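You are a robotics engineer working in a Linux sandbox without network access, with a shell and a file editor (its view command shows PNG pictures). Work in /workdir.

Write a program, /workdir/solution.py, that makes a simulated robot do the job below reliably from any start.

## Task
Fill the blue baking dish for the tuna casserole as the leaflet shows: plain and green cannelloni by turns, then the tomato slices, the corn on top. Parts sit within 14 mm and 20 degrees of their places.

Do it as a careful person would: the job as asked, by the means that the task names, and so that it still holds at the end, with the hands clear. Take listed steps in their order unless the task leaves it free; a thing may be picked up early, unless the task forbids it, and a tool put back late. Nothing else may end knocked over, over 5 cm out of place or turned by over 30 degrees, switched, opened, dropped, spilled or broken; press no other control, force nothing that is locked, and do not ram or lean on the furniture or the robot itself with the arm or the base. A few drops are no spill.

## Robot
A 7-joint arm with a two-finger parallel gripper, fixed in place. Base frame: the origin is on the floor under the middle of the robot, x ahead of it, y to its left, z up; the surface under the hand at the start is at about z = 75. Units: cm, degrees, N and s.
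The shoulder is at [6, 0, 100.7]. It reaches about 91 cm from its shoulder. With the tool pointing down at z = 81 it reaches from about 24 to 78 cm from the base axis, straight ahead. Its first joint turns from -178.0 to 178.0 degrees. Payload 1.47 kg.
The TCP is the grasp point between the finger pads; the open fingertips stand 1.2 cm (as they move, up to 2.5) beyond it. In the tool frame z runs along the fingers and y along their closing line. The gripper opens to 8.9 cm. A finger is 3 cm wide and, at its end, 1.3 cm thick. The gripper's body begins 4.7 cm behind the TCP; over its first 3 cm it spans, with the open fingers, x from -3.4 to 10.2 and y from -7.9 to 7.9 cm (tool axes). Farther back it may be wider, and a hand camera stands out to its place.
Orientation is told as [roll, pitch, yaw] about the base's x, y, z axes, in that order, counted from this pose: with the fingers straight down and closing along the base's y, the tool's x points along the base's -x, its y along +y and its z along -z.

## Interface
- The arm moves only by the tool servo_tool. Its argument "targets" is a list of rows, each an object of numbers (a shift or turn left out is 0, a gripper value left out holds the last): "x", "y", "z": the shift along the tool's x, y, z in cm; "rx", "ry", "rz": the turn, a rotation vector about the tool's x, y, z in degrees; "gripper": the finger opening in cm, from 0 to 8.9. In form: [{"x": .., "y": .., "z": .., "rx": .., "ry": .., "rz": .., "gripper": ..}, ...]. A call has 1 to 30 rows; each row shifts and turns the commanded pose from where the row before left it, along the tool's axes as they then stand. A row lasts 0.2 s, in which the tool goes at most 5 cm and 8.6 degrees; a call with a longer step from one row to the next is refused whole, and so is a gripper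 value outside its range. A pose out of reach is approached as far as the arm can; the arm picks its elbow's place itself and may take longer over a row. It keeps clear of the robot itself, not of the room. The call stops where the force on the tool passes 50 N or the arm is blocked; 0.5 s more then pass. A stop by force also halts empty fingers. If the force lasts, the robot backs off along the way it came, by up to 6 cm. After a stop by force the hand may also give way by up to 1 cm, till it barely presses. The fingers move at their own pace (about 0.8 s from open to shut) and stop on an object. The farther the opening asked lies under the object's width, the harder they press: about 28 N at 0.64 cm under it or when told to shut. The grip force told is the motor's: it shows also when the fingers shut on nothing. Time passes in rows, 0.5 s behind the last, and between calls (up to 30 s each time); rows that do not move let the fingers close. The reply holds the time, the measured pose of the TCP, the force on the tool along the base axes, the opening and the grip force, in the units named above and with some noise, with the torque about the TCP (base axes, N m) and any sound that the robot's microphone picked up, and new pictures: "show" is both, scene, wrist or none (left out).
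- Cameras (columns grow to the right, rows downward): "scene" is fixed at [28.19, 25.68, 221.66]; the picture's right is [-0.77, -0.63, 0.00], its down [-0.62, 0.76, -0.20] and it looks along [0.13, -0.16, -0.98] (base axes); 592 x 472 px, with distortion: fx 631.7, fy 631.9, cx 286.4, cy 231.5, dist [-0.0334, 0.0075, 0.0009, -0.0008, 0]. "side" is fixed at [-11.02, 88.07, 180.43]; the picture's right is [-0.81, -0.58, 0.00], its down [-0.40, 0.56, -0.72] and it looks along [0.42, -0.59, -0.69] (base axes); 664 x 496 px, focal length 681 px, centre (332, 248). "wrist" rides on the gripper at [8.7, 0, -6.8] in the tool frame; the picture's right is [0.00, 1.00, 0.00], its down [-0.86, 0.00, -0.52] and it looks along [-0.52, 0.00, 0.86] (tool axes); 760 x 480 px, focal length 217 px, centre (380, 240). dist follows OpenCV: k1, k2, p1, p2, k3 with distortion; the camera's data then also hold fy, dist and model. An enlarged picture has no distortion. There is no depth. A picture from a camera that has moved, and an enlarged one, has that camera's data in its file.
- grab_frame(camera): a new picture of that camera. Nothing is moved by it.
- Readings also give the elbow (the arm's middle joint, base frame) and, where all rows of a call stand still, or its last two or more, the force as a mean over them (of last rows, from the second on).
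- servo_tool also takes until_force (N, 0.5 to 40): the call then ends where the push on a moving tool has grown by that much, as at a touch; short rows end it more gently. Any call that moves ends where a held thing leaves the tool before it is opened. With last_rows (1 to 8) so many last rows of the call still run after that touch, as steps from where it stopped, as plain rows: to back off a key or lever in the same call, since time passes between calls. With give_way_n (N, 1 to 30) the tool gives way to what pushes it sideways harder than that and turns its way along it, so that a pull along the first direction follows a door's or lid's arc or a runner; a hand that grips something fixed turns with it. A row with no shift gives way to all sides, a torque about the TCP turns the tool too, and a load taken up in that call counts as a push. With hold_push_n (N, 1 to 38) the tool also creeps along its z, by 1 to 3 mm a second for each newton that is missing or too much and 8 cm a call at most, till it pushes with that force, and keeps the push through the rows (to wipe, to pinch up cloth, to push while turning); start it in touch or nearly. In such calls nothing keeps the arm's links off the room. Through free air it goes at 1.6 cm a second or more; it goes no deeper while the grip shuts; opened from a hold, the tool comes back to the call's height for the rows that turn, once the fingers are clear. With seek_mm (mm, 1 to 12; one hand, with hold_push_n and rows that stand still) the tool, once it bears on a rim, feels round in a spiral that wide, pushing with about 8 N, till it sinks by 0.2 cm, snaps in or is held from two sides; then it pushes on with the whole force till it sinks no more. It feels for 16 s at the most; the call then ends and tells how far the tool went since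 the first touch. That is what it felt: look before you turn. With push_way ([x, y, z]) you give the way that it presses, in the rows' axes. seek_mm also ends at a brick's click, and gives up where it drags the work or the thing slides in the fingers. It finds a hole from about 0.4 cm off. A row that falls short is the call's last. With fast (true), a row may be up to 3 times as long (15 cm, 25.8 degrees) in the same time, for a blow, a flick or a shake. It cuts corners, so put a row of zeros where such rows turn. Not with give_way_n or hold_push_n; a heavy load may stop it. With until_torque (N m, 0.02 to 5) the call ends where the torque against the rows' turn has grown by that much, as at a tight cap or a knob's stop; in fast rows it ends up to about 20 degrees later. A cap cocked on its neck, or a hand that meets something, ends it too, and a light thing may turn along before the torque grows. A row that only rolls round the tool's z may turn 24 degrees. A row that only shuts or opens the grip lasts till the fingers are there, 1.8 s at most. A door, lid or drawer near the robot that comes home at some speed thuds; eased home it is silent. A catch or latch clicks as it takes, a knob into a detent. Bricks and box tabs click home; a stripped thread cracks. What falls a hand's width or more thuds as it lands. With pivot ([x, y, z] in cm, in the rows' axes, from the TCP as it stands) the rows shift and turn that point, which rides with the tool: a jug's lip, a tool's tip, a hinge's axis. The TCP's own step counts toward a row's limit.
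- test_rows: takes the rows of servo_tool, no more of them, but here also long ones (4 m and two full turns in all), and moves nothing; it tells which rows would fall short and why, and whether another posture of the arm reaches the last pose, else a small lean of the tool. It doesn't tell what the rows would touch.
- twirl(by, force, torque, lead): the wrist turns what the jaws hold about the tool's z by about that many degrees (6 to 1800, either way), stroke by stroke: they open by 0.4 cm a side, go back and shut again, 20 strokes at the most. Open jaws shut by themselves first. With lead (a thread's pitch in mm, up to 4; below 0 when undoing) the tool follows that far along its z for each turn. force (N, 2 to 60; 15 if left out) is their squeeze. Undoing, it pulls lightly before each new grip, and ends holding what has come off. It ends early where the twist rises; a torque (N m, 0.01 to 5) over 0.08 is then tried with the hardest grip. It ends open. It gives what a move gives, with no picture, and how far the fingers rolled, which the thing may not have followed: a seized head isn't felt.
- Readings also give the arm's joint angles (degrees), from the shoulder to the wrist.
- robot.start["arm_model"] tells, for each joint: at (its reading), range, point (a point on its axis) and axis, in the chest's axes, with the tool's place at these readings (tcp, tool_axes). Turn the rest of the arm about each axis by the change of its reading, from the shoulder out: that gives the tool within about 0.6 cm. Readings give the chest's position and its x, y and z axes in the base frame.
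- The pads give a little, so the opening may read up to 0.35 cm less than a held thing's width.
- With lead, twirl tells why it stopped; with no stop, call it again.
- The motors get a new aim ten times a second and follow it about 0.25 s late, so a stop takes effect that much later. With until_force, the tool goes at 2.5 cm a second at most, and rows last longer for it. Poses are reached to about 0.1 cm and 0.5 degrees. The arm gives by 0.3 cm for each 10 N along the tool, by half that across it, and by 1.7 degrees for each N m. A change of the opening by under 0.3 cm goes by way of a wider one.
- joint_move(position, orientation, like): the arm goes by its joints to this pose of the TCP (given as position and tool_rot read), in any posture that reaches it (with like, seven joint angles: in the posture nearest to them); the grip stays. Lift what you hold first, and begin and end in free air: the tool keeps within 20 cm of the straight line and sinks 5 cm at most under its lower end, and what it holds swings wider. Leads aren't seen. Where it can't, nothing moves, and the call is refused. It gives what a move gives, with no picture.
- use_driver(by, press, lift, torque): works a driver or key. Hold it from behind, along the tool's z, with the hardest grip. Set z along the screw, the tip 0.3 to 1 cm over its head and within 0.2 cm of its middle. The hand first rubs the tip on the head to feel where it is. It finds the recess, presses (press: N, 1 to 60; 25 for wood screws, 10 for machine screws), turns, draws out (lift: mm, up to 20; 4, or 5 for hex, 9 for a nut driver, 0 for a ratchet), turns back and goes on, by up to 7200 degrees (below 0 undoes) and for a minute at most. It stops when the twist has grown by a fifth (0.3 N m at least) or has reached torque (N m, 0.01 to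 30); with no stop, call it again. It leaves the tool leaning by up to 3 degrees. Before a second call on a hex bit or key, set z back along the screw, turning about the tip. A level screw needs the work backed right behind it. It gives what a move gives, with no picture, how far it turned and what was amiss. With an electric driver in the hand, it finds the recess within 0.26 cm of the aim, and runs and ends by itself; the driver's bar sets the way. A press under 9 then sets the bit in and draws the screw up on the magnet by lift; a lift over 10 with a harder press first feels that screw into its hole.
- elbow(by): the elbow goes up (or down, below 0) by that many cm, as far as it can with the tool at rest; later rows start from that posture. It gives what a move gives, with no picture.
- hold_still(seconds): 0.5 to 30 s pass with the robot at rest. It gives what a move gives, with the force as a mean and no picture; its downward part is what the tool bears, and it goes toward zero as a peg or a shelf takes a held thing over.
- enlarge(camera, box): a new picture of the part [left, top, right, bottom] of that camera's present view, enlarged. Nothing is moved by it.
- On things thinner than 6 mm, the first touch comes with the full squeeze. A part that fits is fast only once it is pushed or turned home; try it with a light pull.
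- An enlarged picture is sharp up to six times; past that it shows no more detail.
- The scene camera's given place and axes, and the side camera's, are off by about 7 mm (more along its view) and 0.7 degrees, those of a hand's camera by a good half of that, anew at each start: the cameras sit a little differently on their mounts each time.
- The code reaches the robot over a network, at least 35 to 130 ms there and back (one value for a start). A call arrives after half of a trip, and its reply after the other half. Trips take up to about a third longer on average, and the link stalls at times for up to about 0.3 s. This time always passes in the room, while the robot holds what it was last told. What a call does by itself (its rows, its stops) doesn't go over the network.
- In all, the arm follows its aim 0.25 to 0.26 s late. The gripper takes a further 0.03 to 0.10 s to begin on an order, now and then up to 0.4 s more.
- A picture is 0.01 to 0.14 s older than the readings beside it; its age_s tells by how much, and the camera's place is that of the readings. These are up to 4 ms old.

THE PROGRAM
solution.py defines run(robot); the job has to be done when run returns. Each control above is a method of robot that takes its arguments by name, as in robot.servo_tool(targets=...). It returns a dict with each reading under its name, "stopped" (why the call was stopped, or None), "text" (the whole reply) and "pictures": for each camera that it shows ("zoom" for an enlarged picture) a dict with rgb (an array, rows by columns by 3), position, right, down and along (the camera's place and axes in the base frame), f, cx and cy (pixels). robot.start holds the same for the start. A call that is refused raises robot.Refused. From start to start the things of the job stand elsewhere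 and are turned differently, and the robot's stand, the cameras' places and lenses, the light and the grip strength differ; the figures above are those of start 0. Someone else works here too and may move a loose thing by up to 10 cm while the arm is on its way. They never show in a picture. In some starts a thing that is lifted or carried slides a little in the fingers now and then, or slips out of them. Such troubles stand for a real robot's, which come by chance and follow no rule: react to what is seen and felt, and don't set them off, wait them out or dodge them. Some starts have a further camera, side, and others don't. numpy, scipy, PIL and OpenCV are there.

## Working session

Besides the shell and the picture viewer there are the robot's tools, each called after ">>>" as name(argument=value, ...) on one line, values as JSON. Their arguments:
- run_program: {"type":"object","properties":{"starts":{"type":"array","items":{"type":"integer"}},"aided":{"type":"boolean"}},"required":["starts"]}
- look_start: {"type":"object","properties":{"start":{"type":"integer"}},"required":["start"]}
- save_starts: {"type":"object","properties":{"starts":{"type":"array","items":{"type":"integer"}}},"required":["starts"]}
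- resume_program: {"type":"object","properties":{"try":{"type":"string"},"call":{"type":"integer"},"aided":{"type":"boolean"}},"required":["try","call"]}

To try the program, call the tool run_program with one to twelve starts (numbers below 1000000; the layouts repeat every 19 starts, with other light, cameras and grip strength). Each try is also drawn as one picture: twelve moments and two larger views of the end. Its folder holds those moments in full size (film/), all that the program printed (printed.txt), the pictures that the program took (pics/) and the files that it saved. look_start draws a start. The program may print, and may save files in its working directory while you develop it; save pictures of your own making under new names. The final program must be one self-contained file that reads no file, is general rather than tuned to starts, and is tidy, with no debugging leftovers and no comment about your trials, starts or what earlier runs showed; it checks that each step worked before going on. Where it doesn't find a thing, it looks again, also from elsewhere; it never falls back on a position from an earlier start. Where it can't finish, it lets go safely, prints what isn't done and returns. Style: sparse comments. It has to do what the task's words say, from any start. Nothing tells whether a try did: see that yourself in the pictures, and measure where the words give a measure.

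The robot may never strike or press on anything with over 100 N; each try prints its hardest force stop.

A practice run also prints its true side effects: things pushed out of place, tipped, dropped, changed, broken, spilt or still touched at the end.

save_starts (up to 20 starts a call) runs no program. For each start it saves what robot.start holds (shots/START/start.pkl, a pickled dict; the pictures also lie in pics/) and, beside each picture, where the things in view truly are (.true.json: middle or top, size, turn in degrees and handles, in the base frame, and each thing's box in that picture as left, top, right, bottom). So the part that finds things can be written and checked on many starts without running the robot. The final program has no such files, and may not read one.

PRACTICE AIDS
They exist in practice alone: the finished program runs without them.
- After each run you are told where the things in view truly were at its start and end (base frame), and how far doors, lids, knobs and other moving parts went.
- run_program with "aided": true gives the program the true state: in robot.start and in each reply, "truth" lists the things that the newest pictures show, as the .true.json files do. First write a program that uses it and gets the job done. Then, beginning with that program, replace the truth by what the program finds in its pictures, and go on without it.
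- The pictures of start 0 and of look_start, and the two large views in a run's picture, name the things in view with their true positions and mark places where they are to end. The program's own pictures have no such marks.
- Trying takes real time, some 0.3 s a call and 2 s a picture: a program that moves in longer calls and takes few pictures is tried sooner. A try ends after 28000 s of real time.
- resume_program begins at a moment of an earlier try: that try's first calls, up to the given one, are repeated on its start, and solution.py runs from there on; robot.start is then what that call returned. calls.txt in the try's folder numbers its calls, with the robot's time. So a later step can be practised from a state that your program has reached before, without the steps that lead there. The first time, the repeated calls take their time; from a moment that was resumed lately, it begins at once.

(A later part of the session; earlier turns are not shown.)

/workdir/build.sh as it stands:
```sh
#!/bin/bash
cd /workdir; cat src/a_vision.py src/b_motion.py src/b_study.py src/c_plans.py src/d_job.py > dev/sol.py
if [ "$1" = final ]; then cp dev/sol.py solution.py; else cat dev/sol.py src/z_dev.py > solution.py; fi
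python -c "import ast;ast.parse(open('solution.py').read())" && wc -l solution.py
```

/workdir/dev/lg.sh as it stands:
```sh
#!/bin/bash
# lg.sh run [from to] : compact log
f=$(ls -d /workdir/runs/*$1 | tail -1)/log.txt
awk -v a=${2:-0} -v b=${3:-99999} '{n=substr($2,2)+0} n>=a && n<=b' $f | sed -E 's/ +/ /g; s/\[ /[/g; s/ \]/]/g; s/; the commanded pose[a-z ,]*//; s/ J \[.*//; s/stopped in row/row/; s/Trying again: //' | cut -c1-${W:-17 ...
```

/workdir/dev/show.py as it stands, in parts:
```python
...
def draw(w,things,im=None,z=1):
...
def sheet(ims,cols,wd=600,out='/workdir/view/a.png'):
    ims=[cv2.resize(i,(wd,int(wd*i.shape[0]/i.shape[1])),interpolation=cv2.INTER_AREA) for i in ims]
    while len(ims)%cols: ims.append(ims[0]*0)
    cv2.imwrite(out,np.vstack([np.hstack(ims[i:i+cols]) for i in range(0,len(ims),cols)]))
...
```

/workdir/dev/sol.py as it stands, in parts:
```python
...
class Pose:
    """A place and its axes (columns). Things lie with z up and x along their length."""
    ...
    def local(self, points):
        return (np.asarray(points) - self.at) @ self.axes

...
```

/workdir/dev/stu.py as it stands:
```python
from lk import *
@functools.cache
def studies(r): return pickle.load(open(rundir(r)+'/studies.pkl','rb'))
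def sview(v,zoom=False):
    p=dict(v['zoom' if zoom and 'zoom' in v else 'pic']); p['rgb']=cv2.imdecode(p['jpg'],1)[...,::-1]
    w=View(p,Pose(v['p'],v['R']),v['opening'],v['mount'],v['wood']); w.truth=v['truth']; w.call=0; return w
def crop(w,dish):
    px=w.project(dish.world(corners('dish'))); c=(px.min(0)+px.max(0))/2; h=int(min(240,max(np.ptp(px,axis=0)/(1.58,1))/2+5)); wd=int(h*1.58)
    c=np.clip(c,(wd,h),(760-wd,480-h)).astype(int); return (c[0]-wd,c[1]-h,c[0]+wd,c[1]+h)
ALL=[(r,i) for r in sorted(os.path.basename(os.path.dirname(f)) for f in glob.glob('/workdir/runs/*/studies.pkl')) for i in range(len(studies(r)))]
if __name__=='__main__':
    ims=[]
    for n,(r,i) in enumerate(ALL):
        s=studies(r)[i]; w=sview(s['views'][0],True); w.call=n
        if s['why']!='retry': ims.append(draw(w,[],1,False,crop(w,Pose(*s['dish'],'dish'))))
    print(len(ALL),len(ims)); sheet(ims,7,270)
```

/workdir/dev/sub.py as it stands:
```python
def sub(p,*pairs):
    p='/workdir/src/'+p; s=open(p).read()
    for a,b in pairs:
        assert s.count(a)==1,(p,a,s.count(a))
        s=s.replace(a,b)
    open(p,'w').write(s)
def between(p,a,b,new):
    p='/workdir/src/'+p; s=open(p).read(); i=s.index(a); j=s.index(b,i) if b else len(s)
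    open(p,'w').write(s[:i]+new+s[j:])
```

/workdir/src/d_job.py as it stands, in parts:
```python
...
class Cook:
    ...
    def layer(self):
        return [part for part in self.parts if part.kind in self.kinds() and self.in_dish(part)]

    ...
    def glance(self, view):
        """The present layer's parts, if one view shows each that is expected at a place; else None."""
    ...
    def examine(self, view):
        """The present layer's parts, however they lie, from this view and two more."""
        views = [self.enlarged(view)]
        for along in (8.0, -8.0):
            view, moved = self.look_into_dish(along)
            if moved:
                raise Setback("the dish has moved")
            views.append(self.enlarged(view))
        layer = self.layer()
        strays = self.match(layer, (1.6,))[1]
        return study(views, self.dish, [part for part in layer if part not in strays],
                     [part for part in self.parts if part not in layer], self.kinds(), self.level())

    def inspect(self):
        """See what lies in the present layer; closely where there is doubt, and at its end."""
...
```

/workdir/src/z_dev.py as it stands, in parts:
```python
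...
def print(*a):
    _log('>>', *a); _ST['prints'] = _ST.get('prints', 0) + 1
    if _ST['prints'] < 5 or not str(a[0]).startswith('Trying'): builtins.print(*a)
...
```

>>> run_program(starts=[98,1086,1030,1018,1037,1047,1097,1095], aided=true)

```text
start 98: the program ran to its end; ended at 820 s after 401 calls; force stops 0; side effects: none; picture: runs/020_start98/film.png
truly, at the start (base frame, cm): blue baking dish middle [46.0, -0.4, 78.1], turned -9.0 degrees; plain cannelloni middle [42.4, 36.1, 77.2], turned -130.0 degrees; spinach cannelloni middle [57.0, 35.0, 76.9], turned -106.0 degrees; plain cannelloni middle [34.0, 27.5, 77.2], turned -88.0 degrees; spinach cannelloni middle [47.8, 27.7, 77.2], turned -87.0 degrees; plain cannelloni middle [35.8, 21.0, 77.2], turned -108.0 degrees; spinach cannelloni middle [44.7, 12.6, 76.2], turned 88.0 degrees; tomato slice middle [29.9, -20.5, 76.3], turned -43.0 degrees; corn wheel middle [48.4, -21.6, 76.7], turned 106.0 degrees; tomato slice middle [40.7, -21.6, 76.3], turned 124.0 degrees; corn wheel middle [55.7, -21.6, 76.7], turned 103.0 degrees; tomato slice middle [33.4, -29.4, 76.3], turned 144.0 degrees; corn wheel middle [52.9, -29.2, 76.7], turned 74.0 degrees; tomato slice middle [40.7, -29.4, 76.3], turned 137.0 degrees; corn wheel middle [49.5, -37.4, 76.7], turned 96.0 degrees; tomato slice middle [30.9, -38.1, 76.3], turned -88.0 degrees
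truly, at the end (base frame, cm): blue baking dish middle [46.0, -0.4, 78.1], turned -9.0 degrees; plain cannelloni middle [40.7, 0.7, 76.8], turned 171.0 degrees; spinach cannelloni middle [37.3, 1.1, 76.8], turned -9.0 degrees; plain cannelloni middle [46.9, -0.7, 76.8], turned -10.0 degrees; spinach cannelloni middle [43.8, 0.1, 76.8], turned -9.0 degrees; plain cannelloni middle [54.2, -1.8, 76.8], turned -9.0 degrees; spinach cannelloni middle [50.2, -1.0, 76.8], turned 171.0 degrees; tomato slice middle [38.7, -2.1, 78.5], turned 24.0 degrees; corn wheel middle [52.5, -4.1, 79.9], turned -173.0 degrees; tomato slice middle [52.4, -4.2, 78.5], turned -78.0 degrees; corn wheel middle [38.6, -2.1, 79.9], turned 107.0 degrees; tomato slice middle [45.6, -3.2, 78.5], turned -165.0 degrees; corn wheel middle [45.6, -3.3, 79.9], turned 124.0 degrees; tomato slice middle [53.2, 1.4, 78.5], turned -98.0 degrees; corn wheel middle [39.7, 3.9, 79.9], turned -109.0 degrees; tomato slice middle [46.6, 2.5, 78.5], turned -97.0 degrees
The dish is filled.

start 1086: the program ran to its end; ended at 1184 s after 332 calls; force stops 0; side effects: none; picture: runs/020_start1086/film.png
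truly, at the start (base frame, cm): blue baking dish middle [46.0, -0.4, 78.1], turned -9.0 degrees; plain cannelloni middle [42.4, 36.1, 77.2], turned -130.0 degrees; spinach cannelloni middle [57.0, 35.0, 76.9], turned -106.0 degrees; plain cannelloni middle [34.0, 27.5, 77.2], turned -88.0 degrees; spinach cannelloni middle [47.8, 27.7, 77.2], turned -87.0 degrees; plain cannelloni middle [35.8, 21.0, 77.2], turned -108.0 degrees; spinach cannelloni middle [44.7, 12.6, 76.2], turned 88.0 degrees; tomato slice middle [29.9, -20.5, 76.3], turned -43.0 degrees; corn wheel middle [48.4, -21.6, 76.7], turned 106.0 degrees; tomato slice middle [40.7, -21.6, 76.3], turned 124.0 degrees; corn wheel middle [55.7, -21.6, 76.7], turned 103.0 degrees; tomato slice middle [33.4, -29.4, 76.3], turned 144.0 degrees; corn wheel middle [52.9, -29.2, 76.7], turned 74.0 degrees; tomato slice middle [40.7, -29.4, 76.3], turned 137.0 degrees; corn wheel middle [49.5, -37.4, 76.7], turned 96.0 degrees; tomato slice middle [30.9, -38.1, 76.3], turned -88.0 degrees
truly, at the end (base frame, cm): blue baking dish middle [46.1, -0.4, 78.1], turned -9.0 degrees; plain cannelloni middle [42.4, 36.1, 77.2], turned -130.0 degrees; spinach cannelloni middle [57.0, 35.0, 76.9], turned -106.0 degrees; plain cannelloni middle [36.0, 21.2, 77.2], turned -86.0 degrees; spinach cannelloni middle [47.8, 27.7, 77.2], turned -87.0 degrees; plain cannelloni middle [54.6, -1.9, 76.8], turned -8.0 degrees; spinach cannelloni middle [37.7, 1.1, 76.8], turned 171.0 degrees; tomato slice middle [29.9, -20.5, 76.3], turned -43.0 degrees; corn wheel middle [48.4, -21.6, 76.7], turned 106.0 degrees; tomato slice middle [40.7, -21.6, 76.3], turned 124.0 degrees; corn wheel middle [55.7, -21.6, 76.7], turned 103.0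 degrees; tomato slice middle [33.4, -29.4, 76.3], turned 144.0 degrees; corn wheel middle [52.9, -29.2, 76.7], turned 74.0 degrees; tomato slice middle [40.7, -29.4, 76.3], turned 137.0 degrees; corn wheel middle [49.5, -37.4, 76.7], turned 96.0 degrees; tomato slice middle [30.9, -38.1, 76.3], turned -88.0 degrees
Trying again: the plain part isn't where it was.
Trying again: the fingers missed the plain part.
Trying again: there's no room to grasp the plain part.
Trying again: there's no room to grasp the plain part.
Not done: cannelloni (2 places), tomato slices (6 places), corn (6 places).

start 1030: the program ran to its end; ended at 1205 s after 335 calls; force stops 0; side effects: none; picture: runs/020_start1030/film.png
truly, at the start (base frame, cm): blue baking dish middle [44.7, 30.0, 78.1], turned -45.0 degrees; plain cannelloni middle [6.8, 46.4, 76.8], turned 106.0 degrees; spinach cannelloni middle [15.1, 56.7, 76.2], turned -46.0 degrees; plain cannelloni middle [19.0, 40.7, 77.2], turned -48.0 degrees; spinach cannelloni middle [24.8, 53.7, 77.2], turned 108.0 degrees; plain cannelloni middle [23.7, 30.6, 76.2], turned 124.0 degrees; spinach cannelloni middle [32.1, 45.7, 77.2], turned 97.0 degrees; tomato slice middle [46.0, 4.1, 76.3], turned 156.0 degrees; corn wheel middle [75.6, 9.5, 76.7], turned 164.0 degrees; tomato slice middle [54.7, 10.0, 76.3], turned 169.0 degrees; corn wheel middle [63.9, 23.4, 76.7], turned -110.0 degrees; tomato slice middle [55.0, -0.7, 76.3], turned -171.0 degrees; corn wheel middle [65.6, 9.9, 76.7], turned 136.0 degrees; tomato slice middle [60.2, 4.5, 76.3], turned -178.0 degrees; corn wheel middle [60.2, 16.2, 76.7], turned 86.0 degrees; tomato slice middle [60.5, -6.2, 76.3], turned 164.0 degrees
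truly, at the end (base frame, cm): blue baking dish middle [44.7, 30.0, 78.1], turned -45.0 degrees; plain cannelloni middle [6.8, 46.4, 76.8], turned 106.0 degrees; spinach cannelloni middle [15.1, 56.7, 76.2], turned -46.0 degrees; plain cannelloni middle [38.5, 35.9, 76.8], turned -44.0 degrees; spinach cannelloni middle [24.8, 53.7, 77.2], turned 108.0 degrees; plain cannelloni middle [24.2, 30.0, 76.2], turned 122.0 degrees; spinach cannelloni middle [50.6, 24.2, 76.8], turned 134.0 degrees; tomato slice middle [46.0, 4.1, 76.3], turned 156.0 degrees; corn wheel middle [75.6, 9.5, 76.7], turned 164.0 degrees; tomato slice middle [54.7, 10.0, 76.3], turned 169.0 degrees; corn wheel middle [63.9, 23.4, 76.7], turned -110.0 degrees; tomato slice middle [55.0, -0.7, 76.3], turned -171.0 degrees; corn wheel middle [65.6, 9.9, 76.7], turned 136.0 degrees; tomato slice middle [60.2, 4.5, 76.3], turned -178.0 degrees; corn wheel middle [60.2, 16.2, 76.7], turned 86.0 degrees; tomato slice middle [60.5, -6.2, 76.3], turned 164.0 degrees
Trying again: the plain part slipped out.
Trying again: the plain part isn't where it was.
Trying again: there's no room to grasp the plain part.
Trying again: there's no room to grasp the plain part.
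Not done: cannelloni (2 places), tomato slices (6 places), corn (6 places).

start 1018: the program ran to its end; ended at 839 s after 441 calls; force stops 0; side effects: none; picture: runs/020_start1018/film.png
truly, at the start (base frame, cm): blue baking dish middle [46.4, -16.4, 78.1], turned -91.0 degrees; plain cannelloni middle [36.3, 21.0, 77.2], turned -3.0 degrees; spinach cannelloni middle [47.8, 21.8, 77.1], turned 1.0 degrees; plain cannelloni middle [34.0, 12.1, 77.2], turned -90.0 degrees; spinach cannelloni middle [47.8, 11.7, 77.2], turned -89.0 degrees; plain cannelloni middle [30.4, 2.1, 77.1], turned -161.0 degrees; spinach cannelloni middle [40.5, 3.5, 77.2], turned -70.0 degrees; tomato slice middle [32.3, -22.4, 75.5], turned 130.0 degrees; corn wheel middle [34.2, -12.4, 75.9], turned 13.0 degrees; tomato slice middle [40.7, -36.6, 76.3], turned 124.0 degrees; corn wheel middle [55.7, -36.6, 76.7], turned 103.0 degrees; tomato slice middle [33.4, -44.4, 76.3], turned 144.0 degrees; corn wheel middle [48.4, -35.1, 76.7], turned -61.0 degrees; tomato slice middle [40.7, -44.4, 76.3], turned 137.0 degrees; corn wheel middle [66.9, -46.3, 75.9], turned 2.0 degrees; tomato slice middle [27.6, -53.2, 76.0], turned -72.0 degrees
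truly, at the end (base frame, cm): blue baking dish middle [46.4, -16.4, 78.1], turned -91.0 degrees; plain cannelloni middle [46.6, -21.5, 76.8], turned -90.0 degrees; spinach cannelloni middle [46.4, -18.1, 76.8], turned -91.0 degrees; plain cannelloni middle [46.5, -8.1, 76.8], turned -91.0 degrees; spinach cannelloni middle [46.2, -24.6, 76.8], turned -90.0 degrees; plain cannelloni middle [46.3, -14.8, 76.8], turned -90.0 degrees; spinach cannelloni middle [46.5, -11.5, 76.8], turned -91.0 degrees; tomato slice middle [49.5, -9.6, 78.5], turned -157.0 degrees; corn wheel middle [49.2, -9.4, 79.9], turned 12.0 degrees; tomato slice middle [49.3, -23.3, 78.5], turned 123.0 degrees; corn wheel middle [49.1, -16.4, 79.9], turned 117.0 degrees; tomato slice middle [49.2, -16.5, 78.5], turned 157.0 degrees; corn wheel middle [49.0, -23.5, 79.9], turned -17.0 degrees; tomato slice middle [43.7, -9.6, 78.5], turned -164.0 degrees; corn wheel middle [43.7, -16.5, 79.9], turned 17.0 degrees; tomato slice middle [43.6, -16.4, 78.5], turned -72.0 degrees
The dish is filled.

start 1037: the program ran to its end; ended at 802 s after 423 calls; force stops 0; side effects: none; picture: runs/020_start1037/film.png
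truly, at the start (base frame, cm): blue baking dish middle [46.4, -16.4, 78.1], turned -91.0 degrees; plain cannelloni middle [36.3, 21.0, 77.2], turned -3.0 degrees; spinach cannelloni middle [47.8, 21.8, 77.1], turned 1.0 degrees; plain cannelloni middle [34.0, 12.1, 77.2], turned -90.0 degrees; spinach cannelloni middle [47.8, 11.7, 77.2], turned -89.0 degrees; plain cannelloni middle [30.4, 2.1, 77.1], turned -161.0 degrees; spinach cannelloni middle [40.5, 3.5, 77.2], turned -70.0 degrees; tomato slice middle [32.3, -22.4, 75.5], turned 130.0 degrees; corn wheel middle [34.2, -12.4, 75.9], turned 13.0 degrees; tomato slice middle [40.7, -36.6, 76.3], turned 124.0 degrees; corn wheel middle [55.7, -36.6, 76.7], turned 103.0 degrees; tomato slice middle [33.4, -44.4, 76.3], turned 144.0 degrees; corn wheel middle [48.4, -35.1, 76.7], turned -61.0 degrees; tomato slice middle [40.7, -44.4, 76.3], turned 137.0 degrees; corn wheel middle [66.9, -46.3, 75.9], turned 2.0 degrees; tomato slice middle [27.6, -53.2, 76.0], turned -72.0 degrees
truly, at the end (base frame, cm): blue baking dish middle [46.4, -16.4, 78.1], turned -91.0 degrees; plain cannelloni middle [46.5, -21.4, 76.8], turned -91.0 degrees; spinach cannelloni middle [46.2, -24.6, 76.8], turned -91.0 degrees; plain cannelloni middle [46.3, -8.0, 76.8], turned -90.0 degrees; spinach cannelloni middle [46.4, -18.0, 76.8], turned -89.0 degrees; plain cannelloni middle [46.5, -14.7, 76.8], turned -91.0 degrees; spinach cannelloni middle [46.3, -11.1, 76.8], turned -90.0 degrees; tomato slice middle [49.7, -9.4, 78.5], turned -172.0 degrees; corn wheel middle [49.5, -9.1, 79.9], turned 11.0 degrees; tomato slice middle [49.3, -23.3, 78.5], turned 139.0 degrees; corn wheel middle [49.3, -16.3, 79.9], turned 116.0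 degrees; tomato slice middle [49.2, -16.4, 78.5], turned 157.0 degrees; corn wheel middle [49.5, -23.3, 79.9], turned -32.0 degrees; tomato slice middle [43.5, -9.1, 78.5], turned 166.0 degrees; corn wheel middle [43.5, -16.5, 79.9], turned 16.0 degrees; tomato slice middle [43.7, -16.3, 78.5], turned -57.0 degrees
The dish is filled.

start 1047: the program ran to its end; ended at 1127 s after 336 calls; force stops 0; side effects: none; picture: runs/020_start1047/film.png
truly, at the start (base frame, cm): blue baking dish middle [48.5, -14.8, 78.1], turned -89.0 degrees; plain cannelloni middle [34.0, 21.5, 77.2], turned 4.0 degrees; spinach cannelloni middle [53.8, 22.4, 77.1], turned -142.0 degrees; plain cannelloni middle [35.4, 12.5, 77.2], turned -90.0 degrees; spinach cannelloni middle [49.2, 12.2, 77.2], turned -89.0 degrees; plain cannelloni middle [32.5, -2.4, 76.2], turned 98.0 degrees; spinach cannelloni middle [49.0, 6.0, 77.2], turned -91.0 degrees; tomato slice middle [28.0, -34.3, 76.0], turned -22.0 degrees; corn wheel middle [34.7, -13.3, 75.9], turned -149.0 degrees; tomato slice middle [40.7, -36.6, 76.3], turned 124.0 degrees; corn wheel middle [72.7, -53.5, 75.9], turned -123.0 degrees; tomato slice middle [33.4, -44.4, 76.3], turned 144.0 degrees; corn wheel middle [67.2, -33.8, 75.9], turned 9.0 degrees; tomato slice middle [42.1, -45.2, 76.3], turned -120.0 degrees; corn wheel middle [74.5, -38.7, 75.9], turned -169.0 degrees; tomato slice middle [27.9, -53.9, 76.0], turned -4.0 degrees
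truly, at the end (base frame, cm): blue baking dish middle [48.5, -14.8, 78.1], turned -89.0 degrees; plain cannelloni middle [48.6, -19.7, 76.8], turned -87.0 degrees; spinach cannelloni middle [53.2, 30.6, 76.2], turned -137.0 degrees; plain cannelloni middle [48.7, -12.9, 76.8], turned -89.0 degrees; spinach cannelloni middle [48.6, -16.4, 76.8], turned -86.0 degrees; plain cannelloni middle [48.5, -6.2, 76.8], turned 92.0 degrees; spinach cannelloni middle [48.4, -9.8, 76.8], turned -89.0 degrees; tomato slice middle [28.0, -34.3, 76.0], turned -22.0 degrees; corn wheel middle [34.7, -13.3, 75.9], turned -149.0 degrees; tomato slice middle [40.7, -36.6, 76.3], turned 124.0 degrees; corn wheel middle [72.7, -53.5, 75.9], turned -123.0 degrees; tomato slice middle [33.4, -44.4, 76.3], turned 144.0 degrees; corn wheel middle [67.2, -33.8, 75.9], turned 9.0 degrees; tomato slice middle [42.1, -45.2, 76.3], turned -120.0 degrees; corn wheel middle [74.5, -38.7, 75.9], turned -169.0 degrees; tomato slice middle [27.9, -53.9, 76.0], turned -4.0 degrees
Trying again: the green part isn't where it was.
Trying again: there's no room to grasp the green part.
Trying again: there's no room to grasp the green part.
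Trying again: there's no room to grasp the green part.
Not done: cannelloni (1 places), tomato slices (6 places), corn (6 places).

start 1097: the program ran to its end; ended at 1214 s after 324 calls; force stops 0; side effects: none; picture: runs/020_start1097/film.png
truly, at the start (base frame, cm): blue baking dish middle [48.3, -5.0, 78.1], turned -84.0 degrees; plain cannelloni middle [37.8, 27.2, 77.2], turned -88.0 degrees; spinach cannelloni middle [43.1, 34.5, 76.2], turned 96.0 degrees; plain cannelloni middle [37.8, 21.0, 77.2], turned -89.0 degrees; spinach cannelloni middle [51.6, 21.0, 77.2], turned -88.0 degrees; plain cannelloni middle [34.2, 11.2, 77.2], turned 166.0 degrees; spinach cannelloni middle [51.6, 14.8, 77.2], turned -90.0 degrees; tomato slice middle [31.2, -9.3, 75.5], turned -96.0 degrees; corn wheel middle [66.0, -27.2, 75.9], turned -11.0 degrees; tomato slice middle [40.7, -26.6, 76.3], turned 124.0 degrees; corn wheel middle [53.7, -25.7, 76.7], turned 39.0 degrees; tomato slice middle [33.4, -34.4, 76.3], turned 144.0 degrees; corn wheel middle [48.4, -34.4, 76.7], turned 91.0 degrees; tomato slice middle [40.7, -34.4, 76.3], turned 137.0 degrees; corn wheel middle [32.8, -27.0, 76.7], turned -79.0 degrees; tomato slice middle [29.6, -44.4, 76.3], turned 180.0 degrees
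truly, at the end (base frame, cm): blue baking dish middle [48.3, -5.0, 78.1], turned -84.0 degrees; plain cannelloni middle [37.8, 27.2, 77.2], turned -88.0 degrees; spinach cannelloni middle [43.1, 34.5, 76.2], turned 96.0 degrees; plain cannelloni middle [48.5, -11.3, 76.8], turned -93.0 degrees; spinach cannelloni middle [51.6, 21.0, 77.2], turned -88.0 degrees; plain cannelloni middle [47.6, 3.3, 76.8], turned 95.0 degrees; spinach cannelloni middle [47.9, 0.1, 76.8], turned -84.0 degrees; tomato slice middle [31.2, -9.3, 75.5], turned -96.0 degrees; corn wheel middle [66.0, -27.2, 75.9], turned -11.0 degrees; tomato slice middle [40.7, -26.6, 76.3], turned 124.0 degrees; corn wheel middle [53.7, -25.7, 76.7], turned 39.0 degrees; tomato slice middle [33.4, -34.4, 76.3], turned 144.0 degrees; corn wheel middle [48.4, -34.4, 76.7], turned 91.0 degrees; tomato slice middle [40.7, -34.4, 76.3], turned 137.0 degrees; corn wheel middle [32.8, -27.0, 76.7], turned -79.0 degrees; tomato slice middle [29.6, -44.4, 76.3], turned 180.0 degrees
Trying again: there's no room to grasp the green part.
Trying again: there's no room to grasp the plain part.
Trying again: there's no room to grasp the green part.
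Trying again: there's no room to grasp the green part.
Not done: cannelloni (2 places), tomato slices (6 places), corn (6 places).

start 1095: the program ran to its end; ended at 1203 s after 336 calls; force stops 0; side effects: none; picture: runs/020_start1095/film.png
truly, at the start (base frame, cm): blue baking dish middle [50.3, 29.0, 78.1], turned -94.0 degrees; plain cannelloni middle [32.3, 64.5, 77.2], turned 91.0 degrees; spinach cannelloni middle [44.4, 67.6, 76.8], turned -108.0 degrees; plain cannelloni middle [39.1, 56.3, 77.2], turned -86.0 degrees; spinach cannelloni middle [52.8, 57.0, 77.2], turned -85.0 degrees; plain cannelloni middle [34.9, 41.6, 76.2], turned 93.0 degrees; spinach cannelloni middle [53.2, 50.8, 77.2], turned -87.0 degrees; tomato slice middle [32.3, 13.0, 76.1], turned -33.0 degrees; corn wheel middle [48.2, -6.1, 76.7], turned -8.0 degrees; tomato slice middle [40.7, 8.4, 76.3], turned 124.0 degrees; corn wheel middle [54.1, 9.2, 76.7], turned 64.0 degrees; tomato slice middle [30.3, 2.7, 76.3], turned -56.0 degrees; corn wheel middle [53.6, 0.3, 76.7], turned -12.0 degrees; tomato slice middle [40.7, 0.6, 76.3], turned 137.0 degrees; corn wheel middle [66.2, -2.4, 75.9], turned -92.0 degrees; tomato slice middle [29.7, -8.5, 76.3], turned 42.0 degrees
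truly, at the end (base frame, cm): blue baking dish middle [50.3, 29.0, 78.1], turned -94.0 degrees; plain cannelloni middle [32.3, 64.5, 77.2], turned 91.0 degrees; spinach cannelloni middle [44.4, 67.6, 76.8], turned -108.0 degrees; plain cannelloni middle [50.4, 30.8, 76.8], turned -94.0 degrees; spinach cannelloni middle [34.8, 42.2, 76.2], turned -87.0 degrees; plain cannelloni middle [50.9, 37.4, 76.8], turned 86.0 degrees; spinach cannelloni middle [50.6, 34.0, 76.8], turned -94.0 degrees; tomato slice middle [32.3, 13.0, 76.1], turned -33.0 degrees; corn wheel middle [48.2, -6.1, 76.7], turned -8.0 degrees; tomato slice middle [40.7, 8.4, 76.3], turned 124.0 degrees; corn wheel middle [54.1, 9.2, 76.7], turned 64.0 degrees; tomato slice middle [30.3, 2.7, 76.3], turned -56.0 degrees; corn wheel middle [53.6, 0.3, 76.7], turned -12.0 degrees; tomato slice middle [40.7, 0.6, 76.3], turned 137.0 degrees; corn wheel middle [66.2, -2.4, 75.9], turned -92.0 degrees; tomato slice middle [29.7, -8.5, 76.3], turned 42.0 degrees
Trying again: the plain part isn't where it was.
Trying again: there's no room to grasp the green part.
Trying again: there's no room to grasp the plain part.
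Trying again: there's no room to grasp the green part.
Not done: cannelloni (2 places), tomato slices (6 places), corn (6 places).
```

```bash
cd /workdir/dev; for s in 1086 1047 1097; do echo == $s; W=200 ./lg.sh 020_start$s | grep -v -E "feel|grip|held change|over:" | awk '/no room/{n++} n<2' | tail -14; done
```

```text
== 1086
 150 #72 PICK plain [16.27 -25.52 2.25] err [0.02 -0.02 -0.05] yaw 0 tilt 0/0 post [39. -42. 0. 0.] 4.9
 163 #77 >> the fingers missed the plain part.
 174 #87 STUDY 1 2->2 unsure 8s
 174 #87 SEE p0.3,0.1,-0.0/0(0.4) p0.3,0.2,-0.0/2(0.4) g0.2,-0.0,-0.0/0(0.3) g0.2,0.1,-0.0/0(0.3)
 174 #87 PUSH [8. -0.01] green [-5.01 -0. 1.8] err [-0.13 -0.03 0.] yaw -0 tilt 0/0 post [47. -97. 12. -2.] 0.0
 219 #102 STUDY 2 3->2 unsure 18s
 219 #102 SEE p0.1,0.0,-0.0/0(0.2) p0.3,0.1,-0.0/0(0.2) p0.3,0.2,-0.0/2(0.2) g0.2,0.1,-0.0/0 g1.2,-0.0,-0.0/0(1.5) g1.5,0.3,-0.0/0(1.5)
 219 #102 >> there's no room to grasp the plain part.
 256 #111 STUDY 3 3->2 unsure 15s
 256 #111 SEE p0.1,0.0,-0.0/0(0.2) p0.1,0.0,-0.0/0(0.2) p0.3,0.2,-0.0/2(0.2) g0.2,0.1,-0.0/0 g1.2,-0.0,-0.0/0(1.5) g1.5,0.3,-0.0/0(1.5) g1.5,0.3,-0.0/0(1.5)
 256 #111 PICK green [3.21 0.32 1.8] err [-0.07 0.05 -0.] yaw 1 tilt 0/0 post [37. -90. 0. 0.] 4.9
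 288 #121 PUT [8.75 0.] at [8.3 0. 2.4] tilt 4 fall 0.6 held [-1.4 0.1 1.76] post [32. -98. -4. 0.]
 306 #133 STUDY 4 4->2 unsure 28s
 306 #133 SEE p0.1,0.0,-0.0/0(0.2) p0.1,0.0,-0.0/0(0.2) p0.2,0.1,-0.0/0(0.2) p0.3,0.2,-0.0/2(0.2) g0.2,0.1,-0.0/0 g1.2,-0.0,-0.0/0 g1.5,0.3,-0.0/0 g-0.1,-0.1,-0.0/0(0.3) g-0.4,0.0,-0.1/4(0.3)
== 1047
 137 #71 PUT [-1.75 0.] at [-1.66 -0. 3.8] tilt 0 fall 2.0 held [-2.93 0.01 1.77] post [47. 17. 1. -0.]
 146 #76 SEE p0.2,0.1,-0.0/0(0.2) g0.3,-0.1,-0.0/0(0.2) p-0.1,0.1,-0.0/0(0.3)
 153 #80 PICK green [-26.89 1.25 2.2] err [0.08 0.07 -0.] yaw -0 tilt 1/0 post [45. -15. 0. 0.] 4.9
 168 #90 PUT [1.75 0.] at [1.66 -0. 3.6] tilt 0 fall 1.8 held [0.06 0. 2.07] post [46. 23. 1. -0.]
 177 #95 SEE p0.2,0.1,-0.0/1(0.2) g0.3,-0.1,-0.0/0(0.2) p-0.1,0.1,-0.0/1(0.3) g-0.1,-0.1,-0.0/1(0.2)
 186 #99 PICK plain [-36.58 -13.8 2.2] err [-0.07 0.1 -0.] yaw -0 tilt 1/0 post [35. 57. 0. 0.] 4.9
 203 #109 PUT [5.25 0.] at [4.98 0. 3.6] tilt 0 fall 1.8 held [0.22 0. 2.04] post [47. 26. 0. 0.]
 212 #114 SEE p0.2,0.1,-0.0/1(0.2) g0.3,-0.1,-0.0/0(0.2) p-0.1,0.1,-0.0/1(0.3) g-0.1,-0.1,-0.0/4(0.2) p-0.4,-0.1,-0.0/1(0.3)
 222 #118 >> the green part isn't where it was.
 231 #128 STUDY 0 5->5 unsure 28s
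 231 #128 SEE p0.2,0.1,-0.0/0(0.2) p0.2,0.1,-0.0/1(0.2) g0.2,-0.0,-0.0/0(0.2) g0.3,-0.1,-0.0/0(0.2) p-0.1,0.1,-0.0/1(0.3) p-0.2,0.1,-0.0/0(0.3) g-0.1,-0.1,-0.0/4(0.2) g-0.2,-0.0,-0.0/0(0.2) p-0.4,-0.1
 231 #128 >> there's no room to grasp the green part.
 268 #137 STUDY 1 5->5 unsure 26s
 268 #137 SEE p0.2,0.1,-0.0/0(0.2) p0.2,0.1,-0.0/1(0.2) p0.3,0.1,-0.0/0(0.2) g0.3,-0.0,-0.0/0(0.2) g0.3,-0.1,-0.0/0(0.2) p-0.0,0.1,-0.0/0(0.3) p-0.1,0.1,-0.0/1(0.3) p-0.2,0.1,-0.0/0(0.3) g-0.0,-0.0,-0
== 1097
 54 #19 SEE
 62 #23 PICK plain [-17.57 -12.54 2.11] err [0.1 -0.02 0.11] yaw -0 tilt 9/11 post [30. 54. 2. 9.] 4.9
 78 #33 PUT [-8.75 0.] at [-8.3 -0. 2.2] tilt 4 fall 0.4 held [-0.17 -0.08 1.82] post [42. 2. 0. 4.]
 89 #38 SEE p0.6,0.0,-0.0/0(0.5)
 97 #42 PICK green [-19.39 5.19 2.26] err [0.1 -0.08 -0.06] yaw 0 tilt 1/0 post [48. -18. 0. 0.] 4.9
 114 #52 PUT [-5.25 0.] at [-4.98 0. 3.8] tilt 0 fall 2.0 held [0.1 -0.05 1.95] post [42. 6. 1. 0.]
 123 #57 SEE p0.4,0.1,-0.0/1(0.5) g0.1,-0.1,-0.0/2(0.1)
 132 #61 PICK plain [-26.85 -7.85 2.36] err [0.2 -0.01 -0.16] yaw 0 tilt 1/0 post [38. -32. 0. 0.] 4.9
 151 #71 PUT [-1.75 0.] at [-1.66 0. 3.8] tilt 0 fall 2.0 held [0.08 -0.08 1.74] post [42. 10. 1. 0.]
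 167 #83 STUDY 0 3->3 13s
 167 #83 SEE p0.4,0.1,-0.0/1(0.5) p0.6,0.0,-0.0/0(0.5) g0.1,-0.0,-0.0/0(0.1) g0.1,-0.1,-0.0/2(0.1) p-0.0,-0.1,-0.0/0(0.1) p-0.0,-0.1,-0.1/0(0.1)
 167 #83 >> there's no room to grasp the green part.
 204 #92 STUDY 1 3->3 unsure 13s
 204 #92 SEE p0.4,0.1,-0.0/1(0.5) p0.6,0.0,-0.0/0(0.5) p0.6,0.1,-0.0/0(0.5) g0.1,-0.0,-0.0/0(0.1) g0.1,-0.1,-0.0/2(0.1) p-0.0,-0.1,-0.0/0(0.1) p-0.0,-0.1,-0.0/0(0.1) p-0.0,-0.1,-0.1/0(0.1)
```

```bash
cd /workdir/dev; cat > sh5.py <<'EOF'
# sh5.py run:index ... : the run's own studies
from stu import *
ims=[]
for a in sys.argv[1:]:
    r,i=a.split(':'); s=studies(r)[int(i)]; dish=Pose(*s['dish'],'dish'); V=[sview(v) for v in s['views']]; P=[Pose(a,x,k) for k,a,x in s['result']]
    print(a,[(p.kind[0],dish.local(p.at).round(1).tolist(),round(p.tilt)) for p in P])
    for w,c in zip([*V,V[0]],(0,0,0,1)): w.call=a; ims.append(draw(w,P,1,c))
sheet(ims,4,470)
EOF
python sh5.py 020_start1086:0 020_start1030:0 020_start1047:0 020_start1097:0 020_start1095:0
```

```text
020_start1086:0 []
020_start1030:0 []
020_start1047:0 [('g', [-5.1, -0.0, 1.8], 0), ('g', [1.6, -0.0, 1.8], 0), ('p', [-1.9, 0.1, 1.8], 0), ('p', [-8.6, 0.1, 1.8], 0), ('p', [4.8, -0.1, 1.8], 0)]
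020_start1097:0 [('g', [-5.1, -0.0, 1.8], 0), ('p', [-8.2, 0.0, 1.8], 0), ('p', [-1.8, -0.1, 1.8], 0)]
020_start1095:0 [('g', [-5.0, 0.0, 1.8], 0), ('g', [1.7, -0.0, 1.8], 0), ('p', [-1.8, -0.0, 1.8], 0), ('p', [-8.4, 0.0, 1.8], 0)]
```

```bash
cd /workdir/dev; cat > /tmp/e.py <<'EOF'
from sub import *
sub('d_job.py',
("""        layer = self.layer()
        seen = None if self.unsure or len(layer) >= len(self.places) else self.glance(view)
        if seen is None:
            seen = self.examine(view)
        self.parts = [part for part in self.parts if part not in layer] + seen
""","""        seen = None if self.unsure or len(self.layer()) >= len(self.places) else self.glance(view)
        if seen is None:
            seen = self.examine(view)
        self.parts = [part for part in self.parts if part not in self.layer()] + seen
"""))
EOF
PYTHONPATH=. python /tmp/e.py; ../build.sh; ./lg.sh 020_start1086 0 78; echo; ./lg.sh 020_start1030 0 70;  for s in 98 1018 1037; do echo == $s; W=200 ./lg.sh 020_start$s | grep -A1 -E "STUDY|END|>>" | grep -v -e '^--'; done
```

```text
1741 solution.py
 27 #17 READY mount [-0.2 -0.12 -0.02 -0.31 0.01 0.01] dish [46.01 -0.25] 171 leaflet [66.51 4.25] -100 {'plain': 7, 'green': 3, 'tomato': 6, 'corn': 6}
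 52 #19 SEE
 56 #21 >> the plain part isn't where it was.
 66 #30 STUDY 0 0->0 unsure 0s
 66 #30 SEE
 79 #34 PICK plain [13.23 -19.35 2.35] err [0.22 -0.07 -0.15] yaw 0 tilt 1/0 post [37. -53. 0. 0.] 4.9
 87 #37 feel short 0.01 off [-0.02 -0.16] F [-0.2, 0.3, 0.2] 
 88 #38 grip 1.60 -> 3.10 20.6 F [0.5, 0.3, -0.5]
 95 #42 held change [0. -0.02 -0.08] 0 share 0.88
 95 #42 over: dish [0.07 0.02 0.] yaw 0 tilt 0/0 | held [0.23 0.02 -0.04] yaw 0 tilt 4/4
 97 #44 PUT [-8.75 0.] at [-8.3 0. 2.] tilt 4 fall 0.2 held [0.04 -0.02 2.05] post [48. 83. 4. -1.]
 103 #45 feel short 0.05 off [-0.05 0.05] F [0.2, 0.0, -0.7] 
 104 #46 grip 3.55 -> 3.54 0.1 F [1.4, 0.4, 0.6]
 108 #49 SEE p0.3,0.3,-0.0/2(0.4)
 116 #53 PICK green [3.41 -12.58 1.24] err [-0.01 -0.11 -0.05] yaw 1 tilt 0/0 post [41. -20. -0. -7.] 4.9
 123 #56 feel short -0.05 off [0.06 0.09] F [-0.6, 0.5, 1.9] 
 124 #57 grip 1.60 -> 3.18 21.0 F [-1.2, 0.3, 6.2]
 130 #61 held change [-0.15 0.01 -0.05] 1 share 0.95
 130 #61 over: dish [0.13 -0.13 -0.01] yaw 0 tilt 0/0 | held [0.11 -0.06 0.] yaw 0 tilt 0/0
 132 #63 PUT [-5.25 0.] at [-4.98 0. 3.2] tilt 0 fall 1.4 held [-0. -0. 2.16] post [45. 82. 7. -0.]
 137 #64 feel short 0.20 off [-0.07 0.02] F [-0.1, -0.9, -0.4] 
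 138 #65 grip 3.63 -> 3.64 0.1 F [0.0, -0.9, 0.5]
 141 #68 SEE p0.3,0.2,-0.0/2(0.4) g0.2,0.1,-0.0/0(0.3)
 150 #72 PICK plain [16.27 -25.52 2.25] err [0.02 -0.02 -0.05] yaw 0 tilt 0/0 post [39. -42. 0. 0.] 4.9
 160 #75 feel short 0.01 off [0.04 0.12] F [0.3, 0.7, -0.4] 
 161 #76 grip 1.60 -> 1.57 0.1 F [-0.6, 1.2, 0.4]
 163 #77 grip 4.90 -> 4.84 0.0 F [-0.6, 0.4, 0.6]
 163 #77 >> the fingers missed the plain part.

 30 #17 READY mount [-0.16 -0.37 0.06 -0.5 -0.09 -0.04] dish [44.48 30.02] -45 leaflet [51.48 45.02] -44 {'plain': 8, 'green': 3, 'tomato': 6, 'corn': 6}
 62 #19 SEE
 80 #23 PICK plain [-15.29 -14.21 1.33] err [0.1 -0.07 -0.13] yaw 0 tilt 0/0 post [35. -25. -4. 6.] 4.9
 87 #26 feel short 0.03 off [-0.06 0.05] F [0.1, -0.1, -0.3] 
 89 #27 grip 1.60 -> 3.14 27.9 F [0.6, -0.1, 0.4]
 92 #30 grip 3.10 -> 3.09 0.0 F [-0.1, 0.8, 0.6]
 92 #30 >> the plain part slipped out.
 99 #39 STUDY 0 0->0 unsure 0s
 99 #39 SEE
 119 #43 PICK plain [-25.66 -10.12 2.51] err [0.35 -0.05 -0.31] yaw 0 tilt 1/0 post [43. -30. 0. 0.] 4.9
 129 #46 feel short -0.01 off [0.09 0.01] F [-0.5, 0.4, -0.5] 
 130 #47 grip 1.60 -> 3.09 27.8 F [-0.4, 0.1, 0.3]
 135 #51 held change [0.11 -0.07 -0.08] 0 share 0.89
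 135 #51 over: dish [0.19 -0.06 0.] yaw 1 tilt 0/0 | held [0.23 -0.09 -0.23] yaw 1 tilt 4/3
 136 #53 PUT [-8.75 0.] at [-8.3 -0. 2.] tilt 4 fall 0.2 held [-0.2 -0.07 2.04] post [49. -2. -3. 3.]
 143 #54 feel short 0.07 off [-0.03 0.01] F [0.6, -0.3, -0.5] touch
 144 #55 grip 3.54 -> 3.53 0.1 F [0.1, -0.6, -0.5]
 148 #58 SEE p0.4,-0.3,-0.0/0(0.5)
 156 #62 PICK green [-19.86 2.31 2.31] err [-0. 0.01 -0.11] yaw 1 tilt 1/0 post [53. -52. 0. 0.] 4.9
 164 #65 feel short -0.16 off [0.02 -0.13] F [-0.8, 0.1, -0.3] 
 165 #66 grip 1.60 -> 3.10 27.5 F [-0.4, -1.2, 0.4]
 170 #70 held change [-0.08 -0.08 -0.06] 1 share 0.97
 170 #70 over: dish [0.06 -0.17 -0.] yaw 0 tilt 0/0 | held [0.06 -0.07 -0.02] yaw 0 tilt 1/0
== 98
 272 #140 STUDY 0 6->6 184s
 272 #140 SEE p0.5,0.0,-0.0/3(0.4) p0.6,0.1,0.3/33(0.4) g1.0,-0.0,-0.0/0(1.0) g1.0,0.1,-0.0/0(1.0) p0.8,0.2,-0.0/0(0.8) p0.9,0.3,-0.0/0(0.8) g0.6,-0.0,-0.0/0(0.5) g0.6,0.0,-0.0/0(0.5) p0.2,-0.1,-0.0/1
 535 #271 STUDY 1 6->6 247s
 535 #271 SEE t0.0,0.0,0.0/7(0.2) t0.3,0.0,0.5/4(0.2) t-0.0,-0.2,0.0/0(0.1) t0.0,-0.1,0.1/0(0.1) t-0.3,-0.4,0.0/0 t-0.4,-0.2,0.0/5 t-0.1,0.2,0.0/7(0.1) t0.2,-0.0,0.5/6(0.1) t-0.1,0.2,0.0/4(0.1) t0.0,0
 785 #400 STUDY 2 6->6 211s
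 785 #400 SEE c-0.0,0.0,0.0/1 c0.2,-0.0,0.4/5 c0.1,-0.0,0.2/0 c0.1,0.1,0.0/0 c-0.1,-0.3,0.0/0(0.5) c-0.1,-0.3,0.0/0(0.5) c-0.0,-0.2,0.0/1(0.2) c0.2,-0.3,0.3/6(0.2) c-0.1,0.2,0.0/0(0.1) c-0.1,0.3,0.0/2
 820 #402 >> The dish is filled.
 820 #402 END cpu 781
== 1018
 279 #146 STUDY 0 6->6 36s
 279 #146 SEE p0.4,-0.1,-0.0/0(0.5) p0.5,-0.1,-0.0/0(0.5) g0.3,-0.1,-0.0/0(0.2) g0.3,-0.1,-0.0/1(0.2) p0.2,-0.2,-0.0/0(0.2) p0.2,-0.2,-0.0/2(0.2) g-0.0,-0.1,-0.0/0(0.1) g-0.1,-0.1,-0.0/1(0.1) p-0.0,0.
 510 #275 STUDY 1 6->6 42s
 510 #275 SEE t0.1,-0.2,-0.0/0(0.2) t0.1,-0.2,-0.0/4(0.2) t0.0,-0.0,0.1/0(0.0) t0.0,-0.1,-0.0/0(0.0) t-0.0,-0.2,-0.0/2 t0.0,-0.3,-0.0/0 t0.0,0.1,-0.0/5(0.2) t0.1,0.1,-0.0/0(0.2) t0.0,-0.0,-0.0/0(0.1) 
 806 #440 STUDY 2 6->6 38s
 806 #440 SEE c0.1,-0.1,0.0/2 c0.2,-0.1,0.0/0 c0.1,0.1,0.0/0(0.2) c0.1,0.2,0.1/0(0.2) c-0.0,-0.3,0.0/0 c-0.1,-0.3,0.0/1 c-0.0,-0.1,0.0/1(0.1) c0.0,-0.2,0.0/0(0.1) c-0.0,-0.2,0.0/1(0.1) c0.0,-0.2,0.0/0
 839 #442 >> The dish is filled.
 839 #442 END cpu 242
== 1037
 267 #146 STUDY 0 6->6 36s
 267 #146 SEE p0.3,-0.2,-0.0/6(0.4) p0.5,-0.2,-0.0/0(0.4) g-0.0,-0.2,-0.0/0(0.2) g0.0,-0.2,-0.0/4(0.2) p0.1,0.1,-0.0/0(0.1) p0.1,0.1,-0.0/2(0.1) g-0.1,-0.0,-0.0/0(0.2) g-0.1,-0.0,-0.0/4(0.2) p-0.2,0.1
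 499 #275 STUDY 1 6->6 238s
 499 #275 SEE t-0.2,-0.2,0.4/7(0.3) t-0.4,-0.4,0.0/6(0.3) t-0.0,0.1,-0.1/0(0.1) t0.0,0.1,0.0/0(0.1) t0.2,-0.3,0.0/0 t0.2,-0.4,0.0/5 t-0.0,0.3,0.0/2(0.4) t0.0,0.4,0.0/0(0.4) t0.0,-0.0,0.0/0(0.0) t0.0,0
 770 #422 STUDY 2 6->6 247s
 770 #422 SEE c0.2,-0.0,0.2/7 c0.2,-0.2,0.0/4 c0.1,-0.0,-0.0/0(0.2) c0.2,-0.0,0.0/0(0.2) c0.2,-0.2,0.0/1 c0.3,-0.2,0.0/0 c-0.3,0.2,0.0/2(0.4) c-0.3,0.3,0.0/0(0.4) c-0.1,0.1,0.0/2(0.2) c-0.1,0.2,0.0/0(
 802 #424 >> The dish is filled.
 802 #424 END cpu 647
```

```bash
cd /workdir/dev; python sh5.py 020_start98:0 020_start98:1 020_start98:2 020_start1037:1 020_start1037:2
```

```text
020_start98:0 [('p', [-8.2, 0.1, 2.1], 33), ('g', [2.4, 0.0, 1.8], 0), ('g', [-4.2, 0.1, 1.8], 0), ('p', [5.5, -0.0, 1.8], 0), ('p', [-0.8, 0.3, 1.8], 0), ('g', [8.9, 0.1, 1.8], 0)]
020_start98:1 [('t', [-6.8, 2.8, 4.0], 6), ('t', [-6.7, -2.8, 4.0], 4), ('t', [6.7, -3.2, 3.5], 0), ('t', [7.0, 2.9, 3.5], 0), ('t', [0.0, 2.8, 3.5], 0), ('t', [-0.0, -3.0, 3.5], 0)]
020_start98:2 [('c', [-6.8, -2.8, 5.3], 5), ('c', [-6.8, 2.5, 5.2], 6), ('c', [-0.1, 3.0, 4.9], 0), ('c', [7.0, 3.0, 4.9], 0), ('c', [6.9, -3.1, 4.9], 0), ('c', [0.1, -2.7, 4.9], 0)]
020_start1037:1 [('t', [-7.2, -3.0, 3.9], 7), ('t', [0.0, 2.9, 3.5], 0), ('t', [-7.0, 3.2, 3.5], 0), ('t', [7.2, -3.1, 3.5], 0), ('t', [7.0, 3.1, 3.5], 0), ('t', [0.0, -2.7, 3.5], 0)]
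020_start1037:2 [('c', [-6.8, -2.8, 5.1], 7), ('c', [-7.3, 3.1, 4.9], 0), ('c', [-0.1, 3.0, 4.9], 0), ('c', [6.9, 3.2, 4.9], 0), ('c', [7.3, -3.0, 4.9], 0), ('c', [0.2, -2.8, 4.9], 0)]
```

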